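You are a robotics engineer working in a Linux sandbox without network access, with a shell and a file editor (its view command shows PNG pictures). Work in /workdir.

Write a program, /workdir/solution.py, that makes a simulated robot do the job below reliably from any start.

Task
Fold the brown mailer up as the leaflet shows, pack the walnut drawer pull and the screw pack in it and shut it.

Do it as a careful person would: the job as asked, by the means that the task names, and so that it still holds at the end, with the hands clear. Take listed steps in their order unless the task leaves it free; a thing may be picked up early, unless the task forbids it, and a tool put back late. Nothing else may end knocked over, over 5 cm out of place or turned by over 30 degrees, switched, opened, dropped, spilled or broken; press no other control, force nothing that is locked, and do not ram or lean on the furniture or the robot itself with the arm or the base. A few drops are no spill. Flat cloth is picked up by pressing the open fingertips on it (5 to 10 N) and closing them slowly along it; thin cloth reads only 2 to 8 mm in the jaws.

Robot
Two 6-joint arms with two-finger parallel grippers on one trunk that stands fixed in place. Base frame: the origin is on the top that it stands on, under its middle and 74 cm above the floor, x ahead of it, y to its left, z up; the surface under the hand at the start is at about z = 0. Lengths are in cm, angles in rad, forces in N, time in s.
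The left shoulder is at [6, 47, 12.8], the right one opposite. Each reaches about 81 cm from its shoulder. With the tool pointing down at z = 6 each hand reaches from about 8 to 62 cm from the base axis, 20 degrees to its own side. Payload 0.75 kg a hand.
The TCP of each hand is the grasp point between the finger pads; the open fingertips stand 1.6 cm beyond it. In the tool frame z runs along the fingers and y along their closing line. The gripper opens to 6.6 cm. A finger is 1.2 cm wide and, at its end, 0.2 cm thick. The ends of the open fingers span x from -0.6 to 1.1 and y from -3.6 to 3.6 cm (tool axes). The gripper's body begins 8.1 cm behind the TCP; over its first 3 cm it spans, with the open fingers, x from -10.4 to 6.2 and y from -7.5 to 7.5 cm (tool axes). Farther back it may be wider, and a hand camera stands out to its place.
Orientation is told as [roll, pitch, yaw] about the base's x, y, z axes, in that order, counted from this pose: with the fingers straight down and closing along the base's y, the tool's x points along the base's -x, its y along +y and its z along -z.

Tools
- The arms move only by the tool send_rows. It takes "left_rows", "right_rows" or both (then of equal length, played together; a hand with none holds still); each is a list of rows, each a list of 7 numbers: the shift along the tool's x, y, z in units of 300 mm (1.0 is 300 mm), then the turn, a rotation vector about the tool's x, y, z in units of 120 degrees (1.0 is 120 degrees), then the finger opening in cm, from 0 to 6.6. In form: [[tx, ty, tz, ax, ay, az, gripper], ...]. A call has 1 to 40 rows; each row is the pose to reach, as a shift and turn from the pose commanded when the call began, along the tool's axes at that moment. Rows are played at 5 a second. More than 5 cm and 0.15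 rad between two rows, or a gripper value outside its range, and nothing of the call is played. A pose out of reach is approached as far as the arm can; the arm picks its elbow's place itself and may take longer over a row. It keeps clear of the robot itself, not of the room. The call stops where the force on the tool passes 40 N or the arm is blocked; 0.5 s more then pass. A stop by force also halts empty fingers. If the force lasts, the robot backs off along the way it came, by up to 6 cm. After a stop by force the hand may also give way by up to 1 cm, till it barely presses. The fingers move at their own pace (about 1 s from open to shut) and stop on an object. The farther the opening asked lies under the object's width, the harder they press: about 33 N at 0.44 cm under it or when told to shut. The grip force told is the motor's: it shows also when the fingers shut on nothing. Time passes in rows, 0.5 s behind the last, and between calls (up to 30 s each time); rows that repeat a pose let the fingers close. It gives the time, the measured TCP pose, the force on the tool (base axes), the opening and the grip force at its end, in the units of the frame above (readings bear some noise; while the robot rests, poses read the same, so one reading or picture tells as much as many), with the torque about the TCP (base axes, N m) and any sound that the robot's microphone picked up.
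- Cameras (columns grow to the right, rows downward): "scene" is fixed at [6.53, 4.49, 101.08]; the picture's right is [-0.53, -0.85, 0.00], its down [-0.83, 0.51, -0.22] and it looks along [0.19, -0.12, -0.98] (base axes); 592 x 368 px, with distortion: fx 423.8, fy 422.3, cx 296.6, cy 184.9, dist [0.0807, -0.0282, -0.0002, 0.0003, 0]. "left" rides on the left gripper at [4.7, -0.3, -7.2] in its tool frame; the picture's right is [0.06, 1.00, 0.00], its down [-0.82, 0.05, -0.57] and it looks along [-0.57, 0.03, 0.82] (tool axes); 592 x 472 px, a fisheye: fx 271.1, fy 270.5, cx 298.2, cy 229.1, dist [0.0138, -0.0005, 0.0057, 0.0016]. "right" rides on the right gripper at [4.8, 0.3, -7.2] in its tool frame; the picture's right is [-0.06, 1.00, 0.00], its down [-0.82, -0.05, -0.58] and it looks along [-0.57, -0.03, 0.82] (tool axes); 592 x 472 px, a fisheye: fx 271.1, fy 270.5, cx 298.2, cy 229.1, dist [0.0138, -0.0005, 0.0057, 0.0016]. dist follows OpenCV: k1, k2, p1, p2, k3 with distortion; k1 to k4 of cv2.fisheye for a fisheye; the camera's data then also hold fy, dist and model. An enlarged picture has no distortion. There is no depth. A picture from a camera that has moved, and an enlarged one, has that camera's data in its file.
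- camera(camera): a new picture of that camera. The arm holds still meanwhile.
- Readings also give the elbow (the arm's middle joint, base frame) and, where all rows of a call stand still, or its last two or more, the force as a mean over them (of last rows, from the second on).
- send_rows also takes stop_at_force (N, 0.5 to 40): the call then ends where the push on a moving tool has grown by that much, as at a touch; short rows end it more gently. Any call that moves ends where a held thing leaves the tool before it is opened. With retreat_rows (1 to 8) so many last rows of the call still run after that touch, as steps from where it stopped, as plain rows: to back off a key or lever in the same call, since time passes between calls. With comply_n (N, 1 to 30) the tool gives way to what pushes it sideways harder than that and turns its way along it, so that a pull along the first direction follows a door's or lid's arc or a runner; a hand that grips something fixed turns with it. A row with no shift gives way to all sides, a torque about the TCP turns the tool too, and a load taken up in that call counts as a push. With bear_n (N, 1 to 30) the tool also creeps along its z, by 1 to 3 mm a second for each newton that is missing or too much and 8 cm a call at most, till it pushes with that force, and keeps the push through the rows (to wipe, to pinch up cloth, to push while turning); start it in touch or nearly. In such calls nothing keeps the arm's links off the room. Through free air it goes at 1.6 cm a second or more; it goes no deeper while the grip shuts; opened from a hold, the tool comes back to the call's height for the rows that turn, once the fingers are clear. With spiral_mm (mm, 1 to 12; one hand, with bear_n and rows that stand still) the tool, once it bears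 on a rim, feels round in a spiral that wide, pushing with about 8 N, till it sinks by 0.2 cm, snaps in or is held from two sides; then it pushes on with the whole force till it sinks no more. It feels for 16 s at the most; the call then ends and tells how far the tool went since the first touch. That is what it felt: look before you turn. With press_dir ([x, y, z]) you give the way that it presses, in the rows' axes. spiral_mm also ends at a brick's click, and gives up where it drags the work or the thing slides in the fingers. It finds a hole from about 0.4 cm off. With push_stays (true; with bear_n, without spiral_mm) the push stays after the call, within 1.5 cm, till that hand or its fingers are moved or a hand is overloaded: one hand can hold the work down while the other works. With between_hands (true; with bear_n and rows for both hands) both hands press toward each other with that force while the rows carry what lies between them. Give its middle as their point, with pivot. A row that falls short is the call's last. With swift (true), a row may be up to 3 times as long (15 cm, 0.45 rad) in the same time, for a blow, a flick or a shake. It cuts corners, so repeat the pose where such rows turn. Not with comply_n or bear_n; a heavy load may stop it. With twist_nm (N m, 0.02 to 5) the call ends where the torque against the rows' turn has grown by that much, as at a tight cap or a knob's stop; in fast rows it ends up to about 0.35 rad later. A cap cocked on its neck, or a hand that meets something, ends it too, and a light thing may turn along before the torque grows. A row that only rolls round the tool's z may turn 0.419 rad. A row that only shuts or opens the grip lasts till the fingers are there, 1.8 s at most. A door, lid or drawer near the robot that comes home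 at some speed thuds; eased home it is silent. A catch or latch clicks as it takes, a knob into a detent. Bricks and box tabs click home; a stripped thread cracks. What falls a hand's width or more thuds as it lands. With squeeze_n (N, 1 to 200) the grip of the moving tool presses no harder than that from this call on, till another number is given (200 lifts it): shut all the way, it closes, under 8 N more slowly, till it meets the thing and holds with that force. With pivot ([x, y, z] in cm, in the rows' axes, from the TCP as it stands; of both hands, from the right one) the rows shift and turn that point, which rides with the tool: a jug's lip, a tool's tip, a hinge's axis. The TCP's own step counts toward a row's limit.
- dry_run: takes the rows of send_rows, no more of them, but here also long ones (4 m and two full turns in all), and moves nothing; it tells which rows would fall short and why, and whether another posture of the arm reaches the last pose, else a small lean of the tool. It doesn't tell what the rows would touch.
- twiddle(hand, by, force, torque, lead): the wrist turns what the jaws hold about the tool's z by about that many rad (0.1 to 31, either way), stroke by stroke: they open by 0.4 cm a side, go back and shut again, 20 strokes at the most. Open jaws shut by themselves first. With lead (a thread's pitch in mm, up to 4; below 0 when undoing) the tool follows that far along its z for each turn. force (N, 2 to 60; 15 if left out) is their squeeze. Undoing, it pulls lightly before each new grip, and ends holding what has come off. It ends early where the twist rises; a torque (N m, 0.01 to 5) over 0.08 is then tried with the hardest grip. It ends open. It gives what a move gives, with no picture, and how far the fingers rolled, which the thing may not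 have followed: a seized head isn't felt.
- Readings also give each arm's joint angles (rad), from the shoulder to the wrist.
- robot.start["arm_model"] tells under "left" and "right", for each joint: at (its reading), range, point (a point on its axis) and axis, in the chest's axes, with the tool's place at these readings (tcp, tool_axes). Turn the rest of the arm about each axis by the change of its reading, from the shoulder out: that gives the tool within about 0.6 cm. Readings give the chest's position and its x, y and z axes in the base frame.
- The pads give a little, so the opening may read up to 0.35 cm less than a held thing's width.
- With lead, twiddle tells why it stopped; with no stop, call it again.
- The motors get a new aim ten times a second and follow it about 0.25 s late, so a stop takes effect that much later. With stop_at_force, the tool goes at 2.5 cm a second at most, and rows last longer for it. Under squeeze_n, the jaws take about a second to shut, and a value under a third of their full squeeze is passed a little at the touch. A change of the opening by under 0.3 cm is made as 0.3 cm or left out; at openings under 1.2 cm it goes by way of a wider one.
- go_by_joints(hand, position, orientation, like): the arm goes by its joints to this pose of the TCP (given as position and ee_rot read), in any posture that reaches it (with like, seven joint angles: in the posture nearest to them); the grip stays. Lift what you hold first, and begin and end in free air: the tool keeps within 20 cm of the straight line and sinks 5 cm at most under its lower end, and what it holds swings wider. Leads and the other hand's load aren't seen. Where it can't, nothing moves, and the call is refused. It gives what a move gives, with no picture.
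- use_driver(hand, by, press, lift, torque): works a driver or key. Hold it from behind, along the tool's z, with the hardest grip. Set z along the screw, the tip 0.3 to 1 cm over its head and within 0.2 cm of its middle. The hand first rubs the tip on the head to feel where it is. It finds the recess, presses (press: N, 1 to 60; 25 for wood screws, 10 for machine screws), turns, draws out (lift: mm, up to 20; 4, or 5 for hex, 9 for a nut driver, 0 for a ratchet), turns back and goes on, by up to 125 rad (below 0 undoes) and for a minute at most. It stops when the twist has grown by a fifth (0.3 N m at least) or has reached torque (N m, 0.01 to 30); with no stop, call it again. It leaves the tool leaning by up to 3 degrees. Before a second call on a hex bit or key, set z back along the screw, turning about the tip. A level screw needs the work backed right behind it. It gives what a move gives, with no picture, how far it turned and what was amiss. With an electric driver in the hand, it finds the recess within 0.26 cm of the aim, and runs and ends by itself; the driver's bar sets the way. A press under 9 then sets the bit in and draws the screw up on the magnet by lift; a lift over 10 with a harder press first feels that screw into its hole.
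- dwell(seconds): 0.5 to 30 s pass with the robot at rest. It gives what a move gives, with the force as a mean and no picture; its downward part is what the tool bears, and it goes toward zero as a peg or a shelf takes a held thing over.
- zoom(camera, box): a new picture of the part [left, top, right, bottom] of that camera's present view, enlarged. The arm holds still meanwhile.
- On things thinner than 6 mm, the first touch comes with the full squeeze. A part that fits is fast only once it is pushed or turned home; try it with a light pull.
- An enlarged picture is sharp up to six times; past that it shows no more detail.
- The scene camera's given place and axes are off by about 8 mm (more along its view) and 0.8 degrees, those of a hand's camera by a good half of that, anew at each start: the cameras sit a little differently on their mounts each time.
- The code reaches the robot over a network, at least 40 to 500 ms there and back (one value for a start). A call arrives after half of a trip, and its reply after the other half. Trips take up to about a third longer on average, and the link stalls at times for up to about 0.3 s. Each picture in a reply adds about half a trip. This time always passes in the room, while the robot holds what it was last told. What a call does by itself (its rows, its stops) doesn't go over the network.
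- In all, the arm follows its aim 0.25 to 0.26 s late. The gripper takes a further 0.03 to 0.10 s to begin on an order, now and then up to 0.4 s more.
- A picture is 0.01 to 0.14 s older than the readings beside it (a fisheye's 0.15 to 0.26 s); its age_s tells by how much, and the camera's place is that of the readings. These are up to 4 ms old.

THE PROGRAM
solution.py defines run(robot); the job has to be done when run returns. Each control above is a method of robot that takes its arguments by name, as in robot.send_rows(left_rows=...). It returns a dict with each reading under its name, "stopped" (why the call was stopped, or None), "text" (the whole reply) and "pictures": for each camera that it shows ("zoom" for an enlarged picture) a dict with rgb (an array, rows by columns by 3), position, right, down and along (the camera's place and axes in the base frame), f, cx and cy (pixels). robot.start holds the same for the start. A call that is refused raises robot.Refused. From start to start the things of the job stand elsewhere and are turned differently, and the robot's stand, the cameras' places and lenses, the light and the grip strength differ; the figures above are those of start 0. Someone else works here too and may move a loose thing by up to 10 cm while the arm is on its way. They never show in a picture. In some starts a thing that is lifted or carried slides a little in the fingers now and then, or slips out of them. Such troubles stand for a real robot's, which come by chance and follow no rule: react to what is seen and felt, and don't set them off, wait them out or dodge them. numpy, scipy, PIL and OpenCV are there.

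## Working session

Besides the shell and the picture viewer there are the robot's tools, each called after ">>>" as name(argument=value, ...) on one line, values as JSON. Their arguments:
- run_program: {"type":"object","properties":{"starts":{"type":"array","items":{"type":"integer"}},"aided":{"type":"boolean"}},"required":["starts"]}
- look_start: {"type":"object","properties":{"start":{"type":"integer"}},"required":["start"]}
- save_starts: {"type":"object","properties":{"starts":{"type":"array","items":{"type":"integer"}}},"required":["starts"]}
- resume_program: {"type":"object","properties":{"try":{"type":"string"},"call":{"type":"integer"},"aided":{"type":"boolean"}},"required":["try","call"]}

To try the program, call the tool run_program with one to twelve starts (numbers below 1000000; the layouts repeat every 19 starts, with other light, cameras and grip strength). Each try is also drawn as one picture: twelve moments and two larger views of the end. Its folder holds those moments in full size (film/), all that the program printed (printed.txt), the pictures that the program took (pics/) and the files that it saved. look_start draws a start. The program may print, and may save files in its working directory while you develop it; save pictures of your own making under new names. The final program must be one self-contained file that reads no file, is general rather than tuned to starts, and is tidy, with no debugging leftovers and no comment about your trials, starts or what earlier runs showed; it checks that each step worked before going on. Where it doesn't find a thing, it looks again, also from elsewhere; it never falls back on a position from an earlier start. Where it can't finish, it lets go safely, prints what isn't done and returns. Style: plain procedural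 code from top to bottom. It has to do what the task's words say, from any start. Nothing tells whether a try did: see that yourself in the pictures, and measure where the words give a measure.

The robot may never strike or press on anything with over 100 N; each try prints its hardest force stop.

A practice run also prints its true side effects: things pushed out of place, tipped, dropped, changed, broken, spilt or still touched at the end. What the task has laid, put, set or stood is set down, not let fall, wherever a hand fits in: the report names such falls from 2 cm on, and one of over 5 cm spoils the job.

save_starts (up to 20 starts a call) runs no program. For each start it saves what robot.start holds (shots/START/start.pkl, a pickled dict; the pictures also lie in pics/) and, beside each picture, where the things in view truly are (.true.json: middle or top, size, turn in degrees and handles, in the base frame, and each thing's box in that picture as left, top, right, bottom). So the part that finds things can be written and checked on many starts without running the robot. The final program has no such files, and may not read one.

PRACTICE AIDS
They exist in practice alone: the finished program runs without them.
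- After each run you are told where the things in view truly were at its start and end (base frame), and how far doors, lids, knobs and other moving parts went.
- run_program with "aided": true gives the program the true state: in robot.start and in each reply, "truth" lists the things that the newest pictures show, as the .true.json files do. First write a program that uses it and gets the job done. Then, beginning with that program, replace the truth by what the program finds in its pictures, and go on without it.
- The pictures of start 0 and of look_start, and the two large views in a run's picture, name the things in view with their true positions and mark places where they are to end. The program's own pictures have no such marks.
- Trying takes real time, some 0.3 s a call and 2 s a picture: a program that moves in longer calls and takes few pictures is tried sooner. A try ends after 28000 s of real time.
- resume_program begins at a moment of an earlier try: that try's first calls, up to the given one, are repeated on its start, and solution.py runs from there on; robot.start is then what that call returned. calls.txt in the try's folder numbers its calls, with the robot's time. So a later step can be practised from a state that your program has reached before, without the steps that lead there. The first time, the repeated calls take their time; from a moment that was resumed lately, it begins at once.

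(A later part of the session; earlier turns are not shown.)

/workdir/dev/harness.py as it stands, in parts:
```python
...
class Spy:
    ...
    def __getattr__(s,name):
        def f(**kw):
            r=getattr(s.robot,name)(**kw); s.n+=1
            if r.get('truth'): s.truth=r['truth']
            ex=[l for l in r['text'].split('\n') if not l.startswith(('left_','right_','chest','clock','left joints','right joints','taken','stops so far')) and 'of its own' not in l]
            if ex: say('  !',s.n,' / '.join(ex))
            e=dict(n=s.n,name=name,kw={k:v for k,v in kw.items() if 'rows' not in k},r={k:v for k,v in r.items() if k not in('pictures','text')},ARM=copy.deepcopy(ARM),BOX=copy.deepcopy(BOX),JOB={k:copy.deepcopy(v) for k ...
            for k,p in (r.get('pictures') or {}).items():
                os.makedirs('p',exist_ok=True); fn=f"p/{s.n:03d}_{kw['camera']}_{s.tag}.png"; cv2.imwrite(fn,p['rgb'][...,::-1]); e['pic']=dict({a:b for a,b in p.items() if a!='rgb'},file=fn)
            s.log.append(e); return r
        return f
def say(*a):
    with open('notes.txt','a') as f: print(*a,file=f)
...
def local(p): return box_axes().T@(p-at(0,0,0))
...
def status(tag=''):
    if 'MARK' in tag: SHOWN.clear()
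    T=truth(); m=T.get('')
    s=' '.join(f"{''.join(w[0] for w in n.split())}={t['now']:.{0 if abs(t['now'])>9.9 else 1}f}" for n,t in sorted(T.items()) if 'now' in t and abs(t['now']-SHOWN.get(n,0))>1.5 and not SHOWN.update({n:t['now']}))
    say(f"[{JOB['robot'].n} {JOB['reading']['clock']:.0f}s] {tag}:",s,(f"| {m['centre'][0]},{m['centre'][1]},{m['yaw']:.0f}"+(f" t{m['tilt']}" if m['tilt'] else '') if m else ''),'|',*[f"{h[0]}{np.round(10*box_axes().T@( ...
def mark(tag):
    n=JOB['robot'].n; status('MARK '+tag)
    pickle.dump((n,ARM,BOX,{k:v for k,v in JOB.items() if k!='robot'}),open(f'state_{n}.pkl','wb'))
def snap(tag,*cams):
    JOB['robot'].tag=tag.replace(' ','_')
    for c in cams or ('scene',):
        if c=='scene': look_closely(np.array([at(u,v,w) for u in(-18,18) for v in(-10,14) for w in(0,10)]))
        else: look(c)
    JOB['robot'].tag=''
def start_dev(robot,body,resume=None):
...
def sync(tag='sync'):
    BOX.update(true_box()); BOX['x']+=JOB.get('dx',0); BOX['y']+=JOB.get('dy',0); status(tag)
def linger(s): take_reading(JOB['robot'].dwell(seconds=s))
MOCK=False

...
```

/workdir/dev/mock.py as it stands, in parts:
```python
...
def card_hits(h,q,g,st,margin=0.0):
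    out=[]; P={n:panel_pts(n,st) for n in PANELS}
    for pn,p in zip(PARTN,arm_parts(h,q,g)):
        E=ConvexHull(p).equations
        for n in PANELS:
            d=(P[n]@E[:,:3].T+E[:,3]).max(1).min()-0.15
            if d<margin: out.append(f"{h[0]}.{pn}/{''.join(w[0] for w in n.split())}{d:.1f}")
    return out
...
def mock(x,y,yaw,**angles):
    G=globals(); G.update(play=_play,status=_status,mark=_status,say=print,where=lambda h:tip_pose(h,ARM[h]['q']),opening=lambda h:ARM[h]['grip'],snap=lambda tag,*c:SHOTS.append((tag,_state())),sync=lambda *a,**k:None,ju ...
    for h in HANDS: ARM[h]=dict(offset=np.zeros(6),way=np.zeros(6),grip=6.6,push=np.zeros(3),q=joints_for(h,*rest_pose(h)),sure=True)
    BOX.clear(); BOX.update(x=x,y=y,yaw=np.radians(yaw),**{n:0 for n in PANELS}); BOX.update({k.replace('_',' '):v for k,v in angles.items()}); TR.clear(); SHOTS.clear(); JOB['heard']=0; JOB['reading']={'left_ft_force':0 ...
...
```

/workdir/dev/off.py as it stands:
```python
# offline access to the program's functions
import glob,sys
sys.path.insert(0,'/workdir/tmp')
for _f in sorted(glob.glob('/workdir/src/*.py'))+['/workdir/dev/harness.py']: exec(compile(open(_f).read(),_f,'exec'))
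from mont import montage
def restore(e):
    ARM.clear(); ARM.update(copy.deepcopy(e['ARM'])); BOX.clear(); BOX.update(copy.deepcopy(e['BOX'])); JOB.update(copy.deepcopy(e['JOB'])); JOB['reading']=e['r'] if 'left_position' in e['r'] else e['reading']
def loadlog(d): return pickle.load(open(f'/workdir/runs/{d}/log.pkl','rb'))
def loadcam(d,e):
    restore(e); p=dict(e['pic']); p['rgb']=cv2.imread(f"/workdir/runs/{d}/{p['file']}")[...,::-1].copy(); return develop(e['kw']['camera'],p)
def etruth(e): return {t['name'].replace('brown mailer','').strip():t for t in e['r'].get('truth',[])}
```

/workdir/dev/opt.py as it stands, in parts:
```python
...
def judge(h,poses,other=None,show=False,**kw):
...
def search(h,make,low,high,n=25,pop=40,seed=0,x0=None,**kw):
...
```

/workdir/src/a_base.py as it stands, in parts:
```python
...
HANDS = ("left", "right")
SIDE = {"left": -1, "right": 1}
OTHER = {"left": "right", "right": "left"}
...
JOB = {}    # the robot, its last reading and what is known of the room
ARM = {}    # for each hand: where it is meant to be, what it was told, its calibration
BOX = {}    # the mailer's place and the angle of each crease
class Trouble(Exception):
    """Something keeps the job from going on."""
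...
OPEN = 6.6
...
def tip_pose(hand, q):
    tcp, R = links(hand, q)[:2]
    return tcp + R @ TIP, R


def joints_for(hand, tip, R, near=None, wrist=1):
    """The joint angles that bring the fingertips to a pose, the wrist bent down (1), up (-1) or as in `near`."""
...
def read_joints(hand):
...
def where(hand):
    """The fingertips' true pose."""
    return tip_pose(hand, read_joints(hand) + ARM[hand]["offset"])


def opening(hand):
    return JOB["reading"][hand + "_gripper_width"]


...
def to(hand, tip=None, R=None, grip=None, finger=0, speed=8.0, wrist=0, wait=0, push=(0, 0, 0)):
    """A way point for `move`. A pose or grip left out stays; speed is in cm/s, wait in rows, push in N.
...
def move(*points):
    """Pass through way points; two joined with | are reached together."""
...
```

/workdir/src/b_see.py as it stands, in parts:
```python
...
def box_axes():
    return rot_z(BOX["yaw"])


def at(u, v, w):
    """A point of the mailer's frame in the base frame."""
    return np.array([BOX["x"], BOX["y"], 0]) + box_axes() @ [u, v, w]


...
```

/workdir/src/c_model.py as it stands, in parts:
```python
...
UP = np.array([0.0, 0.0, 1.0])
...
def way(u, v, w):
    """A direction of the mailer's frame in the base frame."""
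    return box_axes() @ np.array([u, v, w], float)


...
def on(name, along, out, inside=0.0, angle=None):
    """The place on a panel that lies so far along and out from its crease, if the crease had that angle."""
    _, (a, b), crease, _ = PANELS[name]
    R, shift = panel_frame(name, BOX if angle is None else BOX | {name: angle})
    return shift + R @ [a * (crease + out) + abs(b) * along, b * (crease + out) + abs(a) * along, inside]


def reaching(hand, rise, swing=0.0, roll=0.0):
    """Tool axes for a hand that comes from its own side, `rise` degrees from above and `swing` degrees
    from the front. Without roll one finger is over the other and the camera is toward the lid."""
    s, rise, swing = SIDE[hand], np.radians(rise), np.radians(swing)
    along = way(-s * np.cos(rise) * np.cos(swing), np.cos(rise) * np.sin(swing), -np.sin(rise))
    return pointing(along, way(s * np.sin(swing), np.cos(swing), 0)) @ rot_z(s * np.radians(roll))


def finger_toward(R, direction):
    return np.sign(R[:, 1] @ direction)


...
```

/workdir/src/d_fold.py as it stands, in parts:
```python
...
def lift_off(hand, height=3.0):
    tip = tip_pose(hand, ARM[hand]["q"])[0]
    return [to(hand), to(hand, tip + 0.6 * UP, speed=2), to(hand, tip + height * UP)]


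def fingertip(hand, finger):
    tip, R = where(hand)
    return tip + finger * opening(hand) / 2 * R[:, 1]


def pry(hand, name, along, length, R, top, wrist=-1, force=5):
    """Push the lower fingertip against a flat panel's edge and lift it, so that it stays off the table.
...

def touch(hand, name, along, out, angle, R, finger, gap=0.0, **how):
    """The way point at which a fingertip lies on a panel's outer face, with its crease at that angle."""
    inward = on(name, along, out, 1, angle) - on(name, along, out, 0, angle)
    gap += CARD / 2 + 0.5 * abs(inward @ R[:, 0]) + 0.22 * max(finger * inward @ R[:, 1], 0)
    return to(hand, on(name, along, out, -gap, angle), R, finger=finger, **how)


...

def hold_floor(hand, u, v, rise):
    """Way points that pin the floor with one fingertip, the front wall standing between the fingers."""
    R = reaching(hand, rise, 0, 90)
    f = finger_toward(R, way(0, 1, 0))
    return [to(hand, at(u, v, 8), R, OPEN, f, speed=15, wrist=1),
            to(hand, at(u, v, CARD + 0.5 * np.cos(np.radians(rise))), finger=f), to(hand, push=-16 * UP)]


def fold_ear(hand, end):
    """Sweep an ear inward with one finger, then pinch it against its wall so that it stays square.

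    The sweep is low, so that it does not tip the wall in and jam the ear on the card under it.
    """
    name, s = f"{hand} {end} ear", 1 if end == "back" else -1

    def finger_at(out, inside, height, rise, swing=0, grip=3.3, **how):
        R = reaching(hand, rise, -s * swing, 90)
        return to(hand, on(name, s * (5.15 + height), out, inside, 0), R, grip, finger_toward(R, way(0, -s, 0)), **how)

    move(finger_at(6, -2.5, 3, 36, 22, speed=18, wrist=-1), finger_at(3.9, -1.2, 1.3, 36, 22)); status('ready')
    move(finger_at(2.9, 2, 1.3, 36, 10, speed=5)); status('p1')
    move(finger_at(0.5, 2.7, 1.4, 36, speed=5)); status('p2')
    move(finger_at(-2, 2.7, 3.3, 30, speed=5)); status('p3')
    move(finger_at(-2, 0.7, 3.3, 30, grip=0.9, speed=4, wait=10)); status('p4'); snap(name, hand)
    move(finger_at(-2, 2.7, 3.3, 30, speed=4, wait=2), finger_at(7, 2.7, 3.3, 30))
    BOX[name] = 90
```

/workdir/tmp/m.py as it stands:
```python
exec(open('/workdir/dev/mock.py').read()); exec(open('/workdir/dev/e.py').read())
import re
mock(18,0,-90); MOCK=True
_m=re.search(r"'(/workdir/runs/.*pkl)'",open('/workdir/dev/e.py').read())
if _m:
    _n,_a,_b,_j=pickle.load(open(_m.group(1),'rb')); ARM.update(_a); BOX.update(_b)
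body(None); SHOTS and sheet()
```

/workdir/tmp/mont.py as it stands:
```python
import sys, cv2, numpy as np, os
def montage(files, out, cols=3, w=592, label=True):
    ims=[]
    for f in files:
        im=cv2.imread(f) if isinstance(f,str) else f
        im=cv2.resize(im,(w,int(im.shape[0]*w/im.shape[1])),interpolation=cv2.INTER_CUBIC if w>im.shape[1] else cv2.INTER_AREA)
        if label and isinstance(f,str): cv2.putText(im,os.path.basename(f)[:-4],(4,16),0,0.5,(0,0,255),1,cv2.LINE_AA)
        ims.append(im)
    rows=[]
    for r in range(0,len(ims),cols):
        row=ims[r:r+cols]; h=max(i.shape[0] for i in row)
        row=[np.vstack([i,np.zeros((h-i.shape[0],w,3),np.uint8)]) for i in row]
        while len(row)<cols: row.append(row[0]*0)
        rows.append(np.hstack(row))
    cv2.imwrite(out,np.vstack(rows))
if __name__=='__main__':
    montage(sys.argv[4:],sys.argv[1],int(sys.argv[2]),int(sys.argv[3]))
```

```bash
cd /workdir && ./see
```

```text
runs/031_start7
[122 319s] ready: fw=84 | 17.5,0.8,-90 | l[-1 -1  0] r[ 2  1 -1]
[123 320s] p1: rfe=41 | 17.5,0.8,-90 | l[-1 -1  0] r[ 2 -1 -1]
[124 321s] p2: rfe=84 rlw=6.0 | 17.5,0.8,-90 | l[-1 -1  0] r[ 2  0 -2]
[125 323s] p3: fw=80 low=2.6 rfe=122 | 17.5,0.8,-90 t5 | l[-1 -1  0] r[ 2  0 -2]
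[126 326s] p4: fw=84 rfe=164 | 17.5,0.8,-90 t3 | l[-1 -1  0] r[ 0 -1  0]
[128 328s] front: low=-0.1 rfe=91 | 17.5,0.8,-90 | l[-1 -1  0] r[-1  0  1]
[129 334s] ready:  | 17.5,0.8,-90 | l[-1 -1  0] r[-1  0  1]
[130 335s] p1: bw=82 rbe=37 | 17.5,0.8,-90 | l[-1 -1  0] r[0 4 1]
[131 336s] p2: rbe=84 | 17.5,0.8,-90 | l[-1 -1  0] r[1 3 0]
[132 338s] p3: bw=79 low=2.6 rbe=127 | 17.5,0.8,-90 t4 | l[-1 -1  0] r[ 1  0 -1]
[133 341s] p4: bw=82 rbe=166 | 17.5,0.8,-90 t3 | l[-1 -1  0] r[1 0 0]
[135 343s] back: low=-0.3 rbe=92 | 17.5,0.8,-90 | l[-1 -1  0] r[-1  0  1]
[141 360s] ready: fw=82 | 17.6,0.8,-90 | l[-1  1 -1] r[ 0 -1  0]
[142 361s] p1: lfe=38 | 17.6,0.8,-90 | l[-2 -2 -1] r[ 0 -1  0]
[143 362s] p2: lfe=80 | 17.6,0.8,-90 | l[-2  0 -1] r[ 0 -1  0]
[144 364s] p3: fw=80 lfe=123 row=2.8 | 17.6,0.7,-90 t5 | l[-1  0 -2] r[ 0 -1  0]
[145 367s] p4: fw=84 lfe=163 | 17.6,0.7,-90 t4 | l[0 1 1] r[ 0 -1  0]
[147 370s] front: lfe=90 row=-0.1 | 17.6,0.8,-90 | l[2 0 1] r[ 0 -1  0]
[148 375s] ready:  | 17.6,0.8,-90 | l[1 1 0] r[ 0 -1  0]
[149 376s] p1: bw=79 lbe=41 | 17.6,0.8,-90 | l[-1  3 -1] r[ 0 -1  0]
[150 377s] p2: lbe=84 | 17.6,0.8,-90 | l[-1  2  0] r[ 0 -1  0]
[151 379s] p3: lbe=124 row=2.9 | 17.6,0.7,-90 t5 | l[-1  0 -2] r[ 0 -1  0]
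[152 382s] p4: bw=83 lbe=163 | 17.6,0.7,-90 t4 | l[-1  0 -1] r[ 0 -1  0]
[154 384s] back: lbe=91 row=-0.2 | 17.6,0.8,-90 | l[1 1 1] r[ 0 -1  0]
[154 384s] MARK ears: lbe=91 lfe=90 rbe=92 rfe=91 rlw=6.1 | 17.6,0.8,-90 | l[1 1 1] r[ 0 -1  0]
```

```bash
cd /workdir && sed -i 's/2.7, 3.3, 30/2.7, 2.4, 30/g; s/0.7, 3.3, 30/0.7, 2.4, 30/' src/d_fold.py && cat > tmp/o.py <<'E'
exec(open('/workdir/dev/opt.py').read())
ears={f'{s}_{e}_ear':91 for s in HANDS for e in('front','back')}
mock(18,0,-90,front_wall=84,back_wall=83,**ears)
L,Rr=HANDS
I='right inner wall'
def work(v,sw,ro):
    P=[]
    for A,phi,rise in((50,0,64),(90,0,64),(90,50,64),(90,95,66),(90,135,76),(90,180,86)):
        st={'right outer wall':A,'right wall top':phi/2,I:phi/2}; BOX.update(st)
        R=reaching(Rr,rise,sw,ro); p=on(I,v,3.4,-0.2); g=max(0,(9.7-local(p)[0])/np.sin(np.radians(rise)))
        if A==50: p=on(I,v,5,0)-1.5*UP+way(.4,0,0)
        P.append((p,R,g,finger_toward(R,way(-1,0,0)),st))
    return P
for v in(-1,-2):
    print(v,judge(Rr,work(v,0,0),show=True))
P=work(-1,0,0)
others=[(joints_for(Rr,p-f*g/2*R[:,1],R),g) for p,R,g,f,_ in P]
done={'left outer wall':90,'left wall top':90,'left inner wall':90}
for lo,hi in((70,110),(-110,-70)):
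    def mk(u,v,e,s,r):
        R=reaching(L,e,s,r); return [(at(u,v,.6),R,6.6,finger_toward(R,way(0,1,0)),p[4]|done) for p in P]
    search(L,mk,(-6,-3,45,-20,lo),(2,0,90,30,hi),n=10,other=others)
E
python3 tmp/o.py
```

```text
   [ 0.37  0.6  -2.32] 
   [ 0.26  0.66 -2.11] fin/riw=0.9
   [ 0.27  0.6  -2.11] body/rlw=1.3
   [ 0.26  0.56 -2.1 ] body/rlw=0.8
   [ 0.11  0.72 -1.95] pole=1.9 body/rlw=0.6
   [ 0.03  0.91 -1.87] pole=1.6 body/rlw=0.6 fin/rwt=1.1
-1 -0.10561463517448866
   [ 0.34  0.59 -2.26] fin/riw=2.0
   [ 0.24  0.66 -2.07] fin/riw=0.9
   [ 0.25  0.6  -2.07] 
   [ 0.24  0.55 -2.06] 
   [ 0.1   0.72 -1.92] pole=1.7 body/rlw=1.9
   [ 0.02  0.9  -1.85] pole=1.3 body/rlw=1.9 fin/rwt=1.0
-2 0.33431841304014265
best [ -4.4  -1.6  67.  -20.   70.2] -0.53
   [-0.48  0.54  1.39] pole=0.8 body/l=1.2 fin/liw=1.2
   [-0.48  0.54  1.39] pole=0.8 body/l=1.2 fin/liw=1.2
   [-0.48  0.54  1.39] pole=0.8 body/l=1.2 fin/liw=1.2 hands=1.8
   [-0.48  0.54  1.39] pole=0.8 body/l=1.2 fin/liw=1.2 hands=1.0
   [-0.48  0.54  1.39] pole=0.8 body/l=1.2 fin/liw=1.2 hands=1.0
   [-0.48  0.54  1.39] pole=0.8 body/l=1.2 fin/liw=1.2 hands=1.0
best [  -4.6   -1.9   80.   -16.2 -110. ] 0.1
   [-0.12  0.76 -2.2 ] pole=2.0 body/l=1.8 fin/lwt=1.6
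   [-0.12  0.76 -2.2 ] pole=2.0 body/l=1.8 fin/lwt=1.6
   [-0.12  0.76 -2.2 ] pole=2.0 body/l=1.8 fin/lwt=1.6
   [-0.12  0.76 -2.2 ] pole=2.0 body/l=1.8 fin/lwt=1.6
   [-0.12  0.76 -2.2 ] pole=2.0 body/l=1.8 fin/lwt=1.6 hands=1.2
   [-0.12  0.76 -2.2 ] pole=2.0 body/l=1.8 fin/lwt=1.6 hands=0.9
```

```bash
cd /workdir && python3 - <<'E'
s=open('src/d_fold.py').read()
a=s.index('def hold_floor'); b=s.index('def fold_ear')
s=s[:a]+'''def hold_floor(hand):
    """Way points that pin the floor with one fingertip, the front wall standing between the fingers."""
    R, u = reaching(hand, 67, -20, 70), 4.2 * SIDE[hand]
    f = finger_toward(R, way(0, 1, 0))
    return [to(hand, at(u, -1.6, 8), R, OPEN, f, speed=15, wrist=1), to(hand, at(u, -1.6, 0.5), finger=f), to(hand, push=-16 * UP)]


'''+s[b:]+'''def roll_side(hand):
    """Raise a side wall, roll it over the ears and pinch it till its tab clicks into the floor."""
    s = SIDE[hand]
    outer, top, inner = (f"{hand} {name}" for name in ("outer wall", "wall top", "inner wall"))
    R = reaching(hand, 35)
    low = finger_toward(R, -UP)
    pry(hand, outer, -2.7, 10.98, R, 25); sync('pried')

    def lifting(angle, out=9.5, **how):
        return touch(hand, outer, -2, out, angle, R, low, **how)

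    move(to(hand, at(21.5 * s, -2, 0.5), finger=low), to(hand, at(19 * s, -2, 0.5), finger=low, speed=4)); status('under')
    move(*[lifting(a) for a in (15, 30, 45, 60)]); status('60')
    move(*[lifting(a) for a in (75, 90)], lifting(100, wait=20)); status('100'); snap('up', hand, OTHER[hand])
    move(*[lifting(a) for a in (80, 60, 40)], lifting(35, 14))
    BOX[outer] = 52; sync('down'); mark('raised')

    def rolling(angle, rise, squeeze=0.0, **how):
        BOX.update({outer: 90, top: angle / 2, inner: angle / 2})
        tip = on(inner, -2, 3.3 + angle / 360, -0.2)
        grip = (at(s * (9.7 - squeeze), 0, 0) - tip) @ way(s, 0, 0) / np.sin(np.radians(rise))
        return to(hand, tip, reaching(hand, rise), grip, -low, speed=5, **how)

    def pushing(angle, back=0.0, **how):
        return to(hand, on(outer, -2, 11, 0, angle) + way(s * (0.4 + back), 0, -1.8), reaching(hand, 64), 0, **how)

    move(pushing(52, 3, speed=18, wrist=1), pushing(52)); status('again')
    move(*[pushing(a, speed=5) for a in (65, 78, 90)]); status('90')
    for angle, rise in ((25, 64), (50, 64), (75, 64), (100, 66), (125, 73), (150, 81), (175, 87)):
        move(rolling(angle, rise, 0.2 * (angle > 90))); status(f'roll {angle}')
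        if angle in (100, 150, 175): snap(f'{angle}', OTHER[hand])
    move(to(hand, grip=0, wait=4)); status('pinched'); snap('pinch', hand, OTHER[hand])
    move(to(hand, grip=3, wait=2), *lift_off(hand, 7))


'''
open('src/d_fold.py','w').write(s)
E
cat > dev/e.py <<'E'
L,Rr='left','right'
def body(robot):
    move(*hold_floor(L),*lift_off(Rr)); sync()
    roll_side(Rr); sync(); mark('right'); snap('end','scene',L)
def run(robot): start_dev(robot,body,'/workdir/runs/031_start7/state_154.pkl')
E
python3 tmp/m.py | cut -c1-150 && ./mk dev/e.py
```

```text
pry: table -0.07 miss [-0. -0.  0.] depth 1.06 [-1.06  0.    0.  ] 0
up: 20.2s [-0.5  0.5  1.4] [-1.2 -0.5 -0.8] lq5=0.08 rq5=0.03 rlim=0.12 |
under: 2.6s [-0.5  0.5  1.4] [-0.9 -0.7 -1.2] rlim=0.15 |
60: 1.6s [-0.5  0.5  1.4] [-1.4 -0.4 -0.4]  |
100: 5.2s [-0.5  0.5  1.4] [-1.5 -0.3 -0.3] rq5=0.31 |
raised: 2.4s [-0.5  0.5  1.4] [-1.7 -0.6 -0.4] rq5=0.32 |
again: 3.4s [-0.5  0.5  1.4] [ 0.3  0.6 -2.2] rq5=0.02 |
90: 1.8s [-0.5  0.5  1.4] [ 0.2  0.7 -2.1]  |
roll 25: 0.4s [-0.5  0.5  1.4] [ 0.2  0.6 -2. ]  | r.fin-/riw-0.1
roll 50: 0.4s [-0.5  0.5  1.4] [ 0.2  0.6 -2. ]  |
roll 75: 0.4s [-0.5  0.5  1.4] [ 0.3  0.5 -2.1]  |
roll 100: 0.4s [-0.5  0.5  1.4] [ 0.2  0.5 -2. ]  |
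roll 125: 0.4s [-0.5  0.5  1.4] [ 0.1  0.7 -1.9]  |
roll 150: 0.4s [-0.5  0.5  1.4] [ 0.1  0.8 -1.9]  |
roll 175: 0.4s [-0.5  0.5  1.4] [ 0.   0.9 -1.8]  |
pinched: 1.2s [-0.5  0.5  1.4] [ 0.   0.9 -1.8]  | r.fin-/rfe-0.0 r.fin-/rwt-0.2 r.fin-/riw-0.5 r.fin+/rfe-0.2 r.fin+/row-0.4 r.fin+/rwt-0.1
right: 2.4s [-0.5  0.5  1.4] [ 0.   1.1 -1.8]  |
```

```bash
cd /workdir && sed -i 's/return touch(hand, outer, -2, out, angle, R, low, \*\*how)/return touch(hand, outer, -2, out, angle, reaching(hand, 35 - angle \/ 8), low, **how)/' src/d_fold.py && python3 tmp/m.py | cut -c1-150 | sed -n 4,7p && ./mk dev/e.py
```

```text
60: 1.6s [-0.5  0.5  1.4] [-1.1 -0.5 -0.8]  |
100: 5.0s [-0.5  0.5  1.4] [-0.8 -0.6 -1. ]  |
raised: 2.0s [-0.5  0.5  1.4] [-1.5 -0.6 -0.6]  |
again: 3.4s [-0.5  0.5  1.4] [ 0.3  0.6 -2.2] rq5=0.06 |
```

>>> resume_program(try="031_start7", call=154, aided=true)

```text
start 7: the program ran to its end; ended at 448 s after 36 calls; force stops 1, the hardest at 40 N; side effects: none; picture: runs/032_start7/film.png
truly, at the start (base frame, cm): brown mailer middle [22.4, 2.1, 0.2], turned -79.0 degrees; walnut drawer pull middle [21.8, -26.9, 1.3], turned -45.0 degrees; brown mailer inside top [22.8, 2.2, 0.3], turned -79.0 degrees; screw pack middle [35.0, -23.5, 1.1], turned -108.0 degrees; brown mailer lid middle [37.6, 4.9, 0.2], turned to -0.0 degrees (shut 90.0, open 0.0); brown mailer back wall middle [30.1, 3.5, 0.2], turned to -0.0 degrees (shut 90.0, open 0.0); brown mailer right lid wing middle [39.5, -5.0, 0.2], turned to 0.0 degrees (shut 90.0, open 0.0); brown mailer right back ear middle [32.0, -7.5, 0.2], turned to 0.0 degrees (shut 90.0, open 0.0); brown mailer tuck flap middle [44.7, 6.3, 0.2], turned to -0.0 degrees (shut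 90.0, open 0.0); brown mailer left lid wing middle [35.8, 14.9, 0.2], turned to 0.0 degrees (shut 90.0, open 0.0); brown mailer left back ear middle [27.9, 14.5, 0.2], turned to 0.0 degrees (shut 90.0, open 0.0); brown mailer right outer wall middle [24.6, -9.7, 0.2], turned to -0.0 degrees (shut 90.0, open 0.0); brown mailer right wall top middle [25.2, -12.7, 0.2], turned to -0.0 degrees (shut 90.0, open 0.0); brown mailer left outer wall middle [20.2, 13.9, 0.2], turned to -0.0 degrees (shut 90.0, open 0.0); brown mailer right inner wall middle [25.7, -15.5, 0.2], turned to 0.0 degrees (shut 90.0, open 0.0); mailer leaflet middle [61.2, 6.6, 13.3], turned -93.0 degrees
truly, at the end (base frame, cm): brown mailer middle [17.9, 2.2, 0.2], turned -91.0 degrees; walnut drawer pull middle [31.4, -45.1, 1.3], turned 0.0 degrees; brown mailer inside top [18.3, 2.2, 0.3], turned -91.0 degrees; screw pack middle [38.8, -37.1, 1.1], turned -160.0 degrees; brown mailer left front ear middle [14.7, 11.3, 3.0], turned to 89.9 degrees (shut 90.0, open 0.0); brown mailer front wall middle [12.3, 2.3, 2.7], turned to 80.2 degrees (shut 90.0, open 0.0); brown mailer right front ear middle [14.3, -6.7, 3.0], turned to 89.8 degrees (shut 90.0, open 0.0); brown mailer left outer wall middle [18.1, 14.2, 0.2], turned to 0.1 degrees (shut 90.0, open 0.0); brown mailer left back ear middle [21.4, 11.1, 3.0], turned to 90.7 degrees (shut 90.0, open 0.0); brown mailer right lid wing middle [24.3, -8.0, 10.4], turned to 6.1 degrees (shut 90.0, open 0.0); brown mailer right back ear middle [21.1, -6.8, 3.0], turned to 91.4 degrees (shut 90.0, open 0.0); brown mailer right outer wall middle [17.7, -9.8, 0.2], turned to 0.7 degrees (shut 90.0, open 0.0); brown mailer left wall top middle [18.1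, 17.2, 0.2], turned to -0.6 degrees (shut 90.0, open 0.0); brown mailer back wall middle [23.5, 2.1, 2.8], turned to 80.8 degrees (shut 90.0, open 0.0); brown mailer right wall top middle [17.6, -12.8, 0.2], turned to -0.1 degrees (shut 90.0, open 0.0); brown mailer lid middle [24.7, 2.1, 10.3], turned to -0.1 degrees (shut 90.0, open 0.0)
truly, parts that move: brown mailer lid turns from 90 (shut) to 0 (open) degrees: -0 at the start, -0.1 to 1.4 on the way, -0.1 at the end; brown mailer back wall turns from 90 (shut) to 0 (open) degrees: -0 at the start, -0 to 83 on the way, 80.8 at the end; brown mailer right lid wing turns from 90 (shut) to 0 (open) degrees: 0 at the start, 0 to 6.1 on the way, 6.1 at the end; brown mailer right back ear turns from 90 (shut) to 0 (open) degrees: 0 at the start, -1.3 to 165.5 on the way, 91.4 at the end; brown mailer tuck flap turns from 90 (shut) to 0 (open) degrees: -0 at the start, -0 to 0.2 on the way, 0.2 at the end; brown mailer left lid wing turns from 90 (shut) to 0 (open) degrees: 0 at the start, 0 to 0.9 on the way, 0.8 at the end; brown mailer left back ear turns from 90 (shut) to 0 (open) degrees: 0 at the start, -1.3 to 162.8 on the way, 90.7 at the end; brown mailer right outer wall turns from 90 (shut) to 0 (open) degrees: -0 at the start, -0.2 to 2.9 on the way, 0.7 at the end
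```

```bash
cd /workdir && ./see 3 520
```

```text
runs/032_start7
  ! 157 stopped in row 26 (left hand): the force on the tool passed its limit at 40 N (the readings are from after the stop); the commanded pose is now the measured one
[157 396s] sync: bw=82 fw=80 lbe=91 lfe=90 rbe=91 rfe=91 | 17.6,0.8,-90 | l[0 0 0] r[0 0 0]
pry: table 0.27 miss [ 0.14 -0.04 -0.05] depth 0.1 [ 0.02  0.06 -0.01] [-1.6, -5.5, 1.6]
[163 411s] up:  | 17.6,1.0,-91 | l[0 0 0] r[-2 -4  0]
[164 413s] pried:  | 17.6,1.0,-91 | l[0 0 0] r[-1  0  1]
[165 415s] under:  | 17.9,2.1,-91 | l[0 0 0] r[0 0 0]
[166 417s] 60: rlw=6.1 | 17.9,2.1,-91 | l[0 0 0] r[ 0 -1 -1]
[167 423s] 100:  | 17.9,2.1,-91 | l[0 0 0] r[0 0 1]
[170 426s] down:  | 17.9,2.1,-91 | l[0 0 0] r[0 1 0]
[170 426s] MARK raised: bw=81 fw=80 lbe=91 lfe=90 rfe=91 rlw=6.1 | 17.9,2.1,-91 | l[0 0 0] r[0 1 0]
[173 432s] again: rbe=91 | 17.9,2.1,-91 | l[0 0 0] r[ 1  0 -1]
[174 434s] 90:  | 17.9,2.1,-91 | l[0 0 0] r[0 0 0]
[175 436s] roll 25:  | 17.9,2.1,-91 | l[0 0 0] r[0 0 0]
[176 436s] roll 50:  | 17.9,2.1,-91 | l[0 0 0] r[0 1 0]
[177 437s] roll 75:  | 17.9,2.1,-91 | l[0 0 0] r[0 0 0]
[178 438s] roll 100:  | 17.9,2.1,-91 | l[0 0 0] r[0 0 0]
[180 440s] roll 125:  | 17.9,2.1,-91 | l[0 0 0] r[ 0  0 -1]g4.25
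[181 441s] roll 150:  | 17.9,2.1,-91 | l[0 0 0] r[0 0 0]
[183 442s] roll 175:  | 17.9,2.1,-91 | l[0 0 0] r[0 0 0]
[185 444s] pinched: row=2.0 | 17.8,2.2,-91 t2 | l[0 0 0] r[ 0  0 -1]g0.18
[188 448s] sync:  | 17.9,2.2,-91 | l[0 0 0] r[ 0  0 -1]
[188 448s] MARK right: bw=81 fw=80 lbe=91 lfe=90 rbe=91 rfe=90 rlw=6.1 | 17.9,2.2,-91 | l[0 0 0] r[ 0  0 -1]
```

```bash
cd /workdir && python3 - <<'E'
exec(open('/workdir/dev/mock.py').read())
lg=loadlog('032_start7')
for e in lg[:4]:
    restore(e); print(e['n'],e['name'],e['r']['clock'],[(local(where(h)[0]),read_joints(h),e['r'][h+'_ft_force']) for h in HANDS[:1]])
    print(card_hits('left',read_joints('left')+ARM['left']['offset'],opening('left'),BOX,0.5))
E
```

```text
155 send_rows 388.6 [(array([-13.21,  12.98,  45.11]), array([-0.79, -0.52,  2.13,  0.71, -0.35,  0.09]), [2.2, 0.2, -3.0])]
[]
156 go_by_joints 390.1 [(array([-13.89,  13.58,  37.93]), array([-0.9 , -0.52,  2.03,  0.01,  0.34,  0.83]), [-0.3, 1.4, -3.9])]
[]
157 send_rows 396.4 [(array([-6.26, -4.16,  0.7 ]), array([-1.24,  0.19,  2.13, -0.52,  0.56,  1.42]), [-0.1, 1.7, 4.1])]
['l.fin+/f0.5']
158 send_rows 398.2 [(array([-6.26, -4.17,  0.71]), array([-1.24,  0.19,  2.13, -0.52,  0.56,  1.42]), [-0.2, 0.5, 0.9])]
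[]
```

```bash
cd /workdir && sed -i 's/^for v in(-1,-2):/for v in():/; s/P=work(-1,0,0)/P=work(-2,0,0)/; s/for lo,hi in((70,110),(-110,-70)):/for lo,hi in((90,100),(-90,-80)):/; s/(-6,-3,45,-20,lo)/(-6,-3,45,-50,lo)/' tmp/o.py && python3 tmp/o.py
```

```text
best [ -5.1  -3.   67.4 -50.   91.2] -0.38
   [-0.53  0.8   1.58] pole=1.2 body/l=1.0 fin/lwt=1.4
   [-0.53  0.8   1.58] pole=1.2 body/l=1.0 fin/lwt=1.4
   [-0.53  0.8   1.58] pole=1.2 body/l=1.0 fin/lwt=1.4
   [-0.53  0.8   1.58] pole=1.2 body/l=1.0 fin/lwt=1.4 hands=1.4
   [-0.53  0.8   1.58] pole=1.2 body/l=1.0 fin/lwt=1.4 hands=1.2
   [-0.53  0.8   1.58] pole=1.2 body/l=1.0 fin/lwt=1.4 hands=0.8
best [ -5.1  -2.8  80.9 -42.7 -85.7] 0.11
   [-0.18  0.85 -2.12] pole=1.8 fin/liw=1.5
   [-0.18  0.85 -2.12] pole=1.8 fin/liw=1.5
   [-0.18  0.85 -2.12] pole=1.8 fin/liw=1.5
   [-0.18  0.85 -2.12] pole=1.8 fin/liw=1.5
   [-0.18  0.85 -2.12] pole=1.8 fin/liw=1.5 hands=1.0
   [-0.18  0.85 -2.12] pole=1.8 fin/liw=1.5 hands=1.0
```

```bash
cd /workdir && python3 - <<'E'
s=open('src/d_fold.py').read()
a=s.index('def hold_floor'); b=s.index('def fold_ear')
s=s[:a]+'''def hold_floor(hand, u, v, rise, swing):
    """Way points that pin the floor with one fingertip, the front wall standing between the fingers."""
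    R = reaching(hand, rise, swing, 94)
    f = finger_toward(R, way(0, 1, 0))
    return [to(hand, at(u, v, 8), R, OPEN, f, speed=15, wrist=1), to(hand, at(u, v, 1.2), finger=f),
            to(hand, at(u, v, 0.5), finger=f, speed=2), to(hand, push=-16 * UP)]


'''+s[b:]
open('src/d_fold.py','w').write(s)
s=open('dev/harness.py').read()
s=s.replace("            s.log.append(e); return r","            s.log.append(e)\n            if r['stopped'] and STRICT: raise RuntimeError('stopped')\n            return r").replace("MOCK=False","MOCK=False; STRICT=True")
open('dev/harness.py','w').write(s)
E
sed -i 's/hold_floor(L)/hold_floor(L,-4.8,-2.5,67,-45)/' dev/e.py; python3 tmp/m.py | cut -c1-150 | sed -n '2p;14,16p' && ./mk dev/e.py
```

```text
up: 20.8s [-0.5  0.8  1.5] [-1.2 -0.5 -0.8] lq5=0.09 rq5=0.07 rlim=0.12 |
roll 150: 0.4s [-0.5  0.8  1.5] [ 0.1  0.8 -1.9]  |
roll 175: 0.4s [-0.5  0.8  1.5] [ 0.   0.9 -1.8] hands=3.91 |
pinched: 1.2s [-0.5  0.8  1.5] [ 0.   0.9 -1.8] hands=3.91 | r.fin-/rfe-0.0 r.fin-/rwt-0.2 r.fin-/riw-0.5 r.fin+/rfe-0.2 r.fin+/row-0.4 r.fin+/rwt-0.1
```

>>> resume_program(try="031_start7", call=154, aided=true)

```text
start 7: the program ran to its end; ended at 417 s after 12 calls; force stops 1, the hardest at 40 N; side effects: order box is still touched; order box right inner is still touched; picture: runs/033_start7/film.png
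truly, at the start (base frame, cm): brown mailer middle [22.4, 2.1, 0.2], turned -79.0 degrees; walnut drawer pull middle [21.8, -26.9, 1.3], turned -45.0 degrees; brown mailer inside top [22.8, 2.2, 0.3], turned -79.0 degrees; screw pack middle [35.0, -23.5, 1.1], turned -108.0 degrees; brown mailer lid middle [37.6, 4.9, 0.2], turned to -0.0 degrees (shut 90.0, open 0.0); brown mailer back wall middle [30.1, 3.5, 0.2], turned to -0.0 degrees (shut 90.0, open 0.0); brown mailer right lid wing middle [39.5, -5.0, 0.2], turned to 0.0 degrees (shut 90.0, open 0.0); brown mailer right back ear middle [32.0, -7.5, 0.2], turned to 0.0 degrees (shut 90.0, open 0.0); brown mailer tuck flap middle [44.7, 6.3, 0.2], turned to -0.0 degrees (shut 90.0, open 0.0); brown mailer left lid wing middle [35.8, 14.9, 0.2], turned to 0.0 degrees (shut 90.0, open 0.0); brown mailer left back ear middle [27.9, 14.5, 0.2], turned to 0.0 degrees (shut 90.0, open 0.0); brown mailer right outer wall middle [24.6, -9.7, 0.2], turned to -0.0 degrees (shut 90.0, open 0.0); brown mailer right wall top middle [25.2, -12.7, 0.2], turned to -0.0 degrees (shut 90.0, open 0.0); brown mailer left outer wall middle [20.2, 13.9, 0.2], turned to -0.0 degrees (shut 90.0, open 0.0); brown mailer right inner wall middle [25.7, -15.5, 0.2], turned to 0.0 degrees (shut 90.0, open 0.0); mailer leaflet middle [61.2, 6.6, 13.3], turned -93.0 degrees
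truly, at the end (base frame, cm): brown mailer middle [17.6, 0.8, 0.2], turned -90.0 degrees; walnut drawer pull middle [31.4, -45.1, 1.3], turned 0.0 degrees; brown mailer inside top [18.0, 0.8, 0.3], turned -90.0 degrees; screw pack middle [38.8, -37.1, 1.1], turned -160.0 degrees; brown mailer left front ear middle [14.3, 9.9, 3.0], turned to 90.0 degrees (shut 90.0, open 0.0); brown mailer right inner wall middle [17.5, -17.0, 0.2], turned to 0.1 degrees (shut 90.0, open 0.0); brown mailer right wall top middle [17.5, -14.2, 0.2], turned to -0.0 degrees (shut 90.0, open 0.0); brown mailer left outer wall middle [17.7, 12.8, 0.2], turned to 0.1 degrees (shut 90.0, open 0.0); brown mailer front wall middle [12.0, 0.9, 2.7], turned to 80.1 degrees (shut 90.0, open 0.0); brown mailer left back ear middle [21.0, 9.8, 3.0], turned to 90.8 degrees (shut 90.0, open 0.0); brown mailer right outer wall middle [17.5, -11.2, 0.2], turned to 0.0 degrees (shut 90.0, open 0.0); brown mailer left wall top middle [17.7, 15.8, 0.2], turned to -0.6 degrees (shut 90.0, open 0.0); brown mailer right front ear middle [14.2, -8.1, 3.0], turned to 91.1 degrees (shut 90.0, open 0.0); brown mailer left inner wall middle [17.8, 18.7, 0.2], turned to 0.7 degrees (shut 90.0, open 0.0); brown mailer right back ear middle [20.9, -8.1, 3.0], turned to 91.4 degrees (shut 90.0, open 0.0); brown mailer back wall middle [23.2, 0.8, 2.8], turned to 81.8 degrees (shut 90.0, open 0.0)
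truly, parts that move: brown mailer lid turns from 90 (shut) to 0 (open) degrees: -0 at the start, -0.1 to -0 on the way, -0.1 at the end; brown mailer back wall turns from 90 (shut) to 0 (open) degrees: -0 at the start, -0 to 81.9 on the way, 81.8 at the end; brown mailer right lid wing turns from 90 (shut) to 0 (open) degrees: 0 at the start, 0 to 6.1 on the way, 6.1 at the end; brown mailer right back ear turns from 90 (shut) to 0 (open) degrees: 0 at the start, 0 to 91.5 on the way, 91.4 at the end; brown mailer tuck flap turns from 90 (shut) to 0 (open) degrees: -0 at the start, -0 to 0.2 on the way, 0.2 at the end; brown mailer left lid wing turns from 90 (shut) to 0 (open) degrees: 0 at the start, 0 to 0.8 on the way, 0.8 at the end; brown mailer left back ear turns from 90 (shut) to 0 (open) degrees: 0 at the start, 0 to 90.8 on the way, 90.8 at the end; brown mailer right outer wall turns from 90 (shut) to 0 (open) degrees: -0 at the start, -0.2 to 0.6 on the way, 0 at the end
```

```bash
cd /workdir && ./see 3 520
```

```text
runs/033_start7
[157 398s] sync: fw=80 lbe=91 lfe=90 rbe=91 rfe=91 rlw=6.1 | 17.6,0.8,-90 | l[-1  0 -1] r[0 0 0]
pry: table 0.28 miss [ 0.09 -0.06 -0.09] depth 0.26 [-0.05 -0.   -0.03] [-4.8, -15.8, 11.4]
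[164 413s] up: bw=82 | 17.6,0.8,-91 | l[-2  0 -1] r[-2 -4  0]
[165 415s] pried:  | 17.6,0.8,-91 | l[-2  0 -1] r[-1  0  1]
  ! 166 stopped in row 6 (right hand): the force on the tool passed its limit at 40 N (the readings are from after the stop); the commanded pose is now the measured one
Traceback (most recent call last):
  File "solution.py", line 871, in start_dev
    body(spy)
    ~~~~^^^^^
  File "solution.py", line 893, in body
    roll_side(Rr); sync(); mark('right'); snap('end','scene',L)
    ~~~~~~~~~^^^^
  File "solution.py", line 777, in roll_side
    move(to(hand, at(21.5 * s, -2, 0.5), finger=low), to(hand, at(19 * s, -2, 0.5), finger=low, speed=4)); status('under')
    ~~~~^^^^^^^^^^^^^^^^^^^^^^^^^^^^^^^^^^^^^^^^^^^^^^^^^^^^^^^^^^^^^^^^^^^^^^^^^^^^^^^^^^^^^^^^^^^^^^^^^
  File "solution.py", line 264, in move
    return play({h: tracks[h][1:] for h in HANDS if any(h in point for point in points)})
  File "solution.py", line 203, in play
    reply = JOB["robot"].send_rows(**{hand + "_rows": [row_for(hand, origins[hand], *entry) for entry in track[:count]]
  File "solution.py", line 843, in f
    if r['stopped'] and STRICT: raise RuntimeError('stopped')
                                ^^^^^^^^^^^^^^^^^^^^^^^^^^^^^
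RuntimeError: stopped
```

```bash
cd /workdir && cat > tmp/tr.py <<'E'
exec(open('/workdir/dev/off.py').read())
d,h,a,b=sys.argv[1],sys.argv[2],int(sys.argv[3]),int(sys.argv[4])
for e in loadlog(d):
    if a<=e['n']<=b and 'left_position' in e['r']:
        restore(e); p,R=where(h); f=finger_toward(R,-UP); p0,R0=tip_pose(h,ARM[h]['q'])
        print(e['n'],e['r']['clock'],'is',local(fingertip(h,f)),'plan',local(p0+f*ARM[h]['grip']/2*R0[:,1]),'F',box_axes().T@e['r'][h+'_ft_force'],'g',opening(h))
E
python3 tmp/tr.py 033_start7 right 158 166; python3 tmp/tr.py 029_start7 right 47 55;  python3 tmp/tr.py 030_start7 right 88 94
```

```text
158 400.4 is [20.33  7.83  5.88] plan [20.38  7.82  5.81] F [-4.9  4.2 -1.3] g 6.27
159 402.0 is [18.51  8.13  8.75] plan [20.38  7.82  5.81] F [-3.9  3.5  0. ] g 6.27
160 406.6 is [21.76 -2.59  0.25] plan [21.8 -2.7 -0.1] F [11.  -3.1 17. ] g 6.49
161 408.4 is [20.99 -2.76  0.25] plan [20.9  -2.7   0.34] F [ 8.  -2.6  5.7] g 6.58
162 409.6 is [20.3  -2.75  0.3 ] plan [20.11 -2.7   0.37] F [ 5.8 -2.2  3.5] g 6.6
163 410.4 is [20.25 -2.7   0.25] plan [19.95 -2.7   0.37] F [15.8 -4.8 11.4] g 6.53
164 413.4 is [18.97 -3.08  4.85] plan [19.13 -2.7   4.85] F [ 2.2  1.4 -4.1] g 6.58
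165 415.4 is [21.25 -2.65  3.55] plan [21.33 -2.7   3.48] F [-1.5  0.2  3.5] g 6.58
166 417.4 is [20.26 -2.01  0.24] plan [19.  -2.   0.5] F [ 4.62 -0.82  6.3 ] g 6.56
47 78.6 is [23.69 12.67  7.66] plan [23.77 12.58  7.32] F [-0.2  1.   3.7] g 4.88
48 80.0 is [11.99 -1.34  9.19] plan [23.77 12.58  7.32] F [-1.   1.5  3.2] g 4.88
49 83.8 is [15.16 -7.59  0.26] plan [15.26 -7.6  -0.1 ] F [ 9.6 -2.  16.2] g 6.51
50 85.6 is [14.51 -7.63  0.28] plan [14.36 -7.6   0.35] F [5.8 0.1 1.3] g 6.6
51 86.8 is [13.62 -7.65  0.29] plan [13.52 -7.6   0.37] F [ 4.5 -1.7  1.1] g 6.6
52 87.5 is [13.6  -7.66  0.25] plan [13.36 -7.6   0.37] F [ 7.7 -0.6  3.2] g 6.6
53 88.3 is [13.58 -7.67  0.25] plan [13.2  -7.6   0.37] F [17.2 -0.3  9.2] g 6.56
54 90.5 is [12.69 -7.69  3.  ] plan [12.38 -7.67  3.25] F [ 7.4  0.1 -1.8] g 6.6
55 92.1 is [14.14 -7.6   3.51] plan [14.24 -7.67  3.38] F [-6.1 -0.2 -3.2] g 6.6
88 240.3 is [7.41 1.68 9.06] plan [7.26 1.65 9.09] F [ 5.3 -1.1  0.1] g 6.6
89 241.7 is [9.54 9.79 7.24] plan [7.26 1.65 9.09] F [ 4.3 -3.7  1. ] g 6.6
90 245.1 is [14.01 16.56  0.13] plan [14.09 16.5  -0.1 ] F [ 2.3 -2.8  6.5] g 6.56
91 246.9 is [13.22 16.48  0.13] plan [13.19 16.5   0.22] F [ 4.9 -3.8  2.5] g 6.6
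92 248.0 is [12.6  16.49  0.16] plan [12.46 16.5   0.25] F [ 6.2 -4.7  3.1] g 6.6
93 250.0 is [11.78 16.48  2.58] plan [11.5  16.49  2.91] F [ 7.6  1.8 -3.1] g 6.6
94 251.6 is [13.25 16.46  3.13] plan [13.31 16.49  3.1 ] F [-4.9  5.1 -4.1] g 6.6
```

```bash
cd /workdir && python3 - <<'E'
s=open('src/d_fold.py').read()
a=s.index('def pry'); b=s.index('def touch')
s=s[:a]+'''def pry(hand, name, along, length, R, top, wrist=-1):
    """Get the lower fingertip under a flat panel: push against its edge and lift it till it stays off the table.

    A fingertip that is pushed along the table digs in, so it feels for the table first and skims just over it.
    """
    f = finger_toward(R, -UP)
    inward = on(name, along, 0, 0, 0) - on(name, along, 1, 0, 0)
    length += 0.5 * abs(inward @ R[:, 0])
    edge = on(name, along, length, 0, 0)

    def near(depth, height, **how):
        return to(hand, edge + depth * inward + height * UP, R, OPEN, f, **how)

    def lifted(angle, out, force, speed=3):
        return to(hand, on(name, along, length + out, 0, angle) + shift, finger=f, speed=speed,
                  push=force * (on(name, along, 0, 0, angle) - on(name, along, 1, 0, angle)))

    move(near(-1.5, 2.5, speed=18, wrist=wrist))
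    for force in (7, 9, 11, 13, 13):
        move(near(-1.5, 0.6, speed=5), near(-1.5, -0.25, speed=1.5))
        edge[2] = fingertip(hand, f)[2] + 0.03
        move(near(-1.5, 0.15, speed=1), near(-0.6, 0.06, speed=1.5))
        miss = fingertip(hand, f) - (edge - 0.6 * inward + 0.06 * UP)
        for depth in np.arange(0.1, 1.1, 0.18):
            move(near(depth - miss @ inward, -miss[2], speed=1.5))
            shift = fingertip(hand, f) - edge
            if depth - shift @ inward > 0.1:
                break
        say('pry: table', round(edge[2], 2), 'miss', box_axes().T @ miss, 'depth', round(depth, 2), box_axes().T @ shift, JOB['reading'][hand + '_ft_force'])
        if force > 7 and shift @ inward > blocked_at + 0.3:
            return
        blocked_at = shift @ inward - 2 * MOCK
        shift += edge - on(name, along, length, 0, 0)
        move(lifted(np.degrees(0.4 / length), -0.15, force, 1), *[lifted(angle, -0.1, force) for angle in np.linspace(0, top, 5)[1:]])
        status('up')
        move(lifted(top, 0.2, 0), lifted(0.75 * top, 1.5, 0), near(-1.5, 1.5))
    raise Trouble(f"the {name} would not come off the table")


'''+s[b:]
s=s.replace("""    move(to(hand, at(21.5 * s, -2, 0.5), finger=low), to(hand, at(19 * s, -2, 0.5), finger=low, speed=4)); status('under')
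    move(*[lifting(a) for a in (15, 30, 45, 60)])""","""    move(lifting(5, 9.8, speed=3)); status('under')
    move(*[lifting(a) for a in (15, 30, 45, 60)])""")
open('src/d_fold.py','w').write(s)
E
python3 tmp/m.py | cut -c1-150 | head -5 && ./mk dev/e.py
```

```text
pry: table -0.07 miss [-0. -0.  0.] depth 1.0 [-1.  0.  0.] 0
up: 20.8s [-0.5  0.8  1.5] [-1.2 -0.5 -0.8] lq5=0.09 rq5=0.07 rlim=0.12 |
pry: table -0.29 miss [-0.  0. -0.] depth 1.0 [-1.  0.  0.] 0
under: 5.4s [-0.5  0.8  1.5] [-0.9 -0.7 -1.2] rlim=0.12 |
60: 1.6s [-0.5  0.8  1.5] [-1.1 -0.5 -0.8]  |
```

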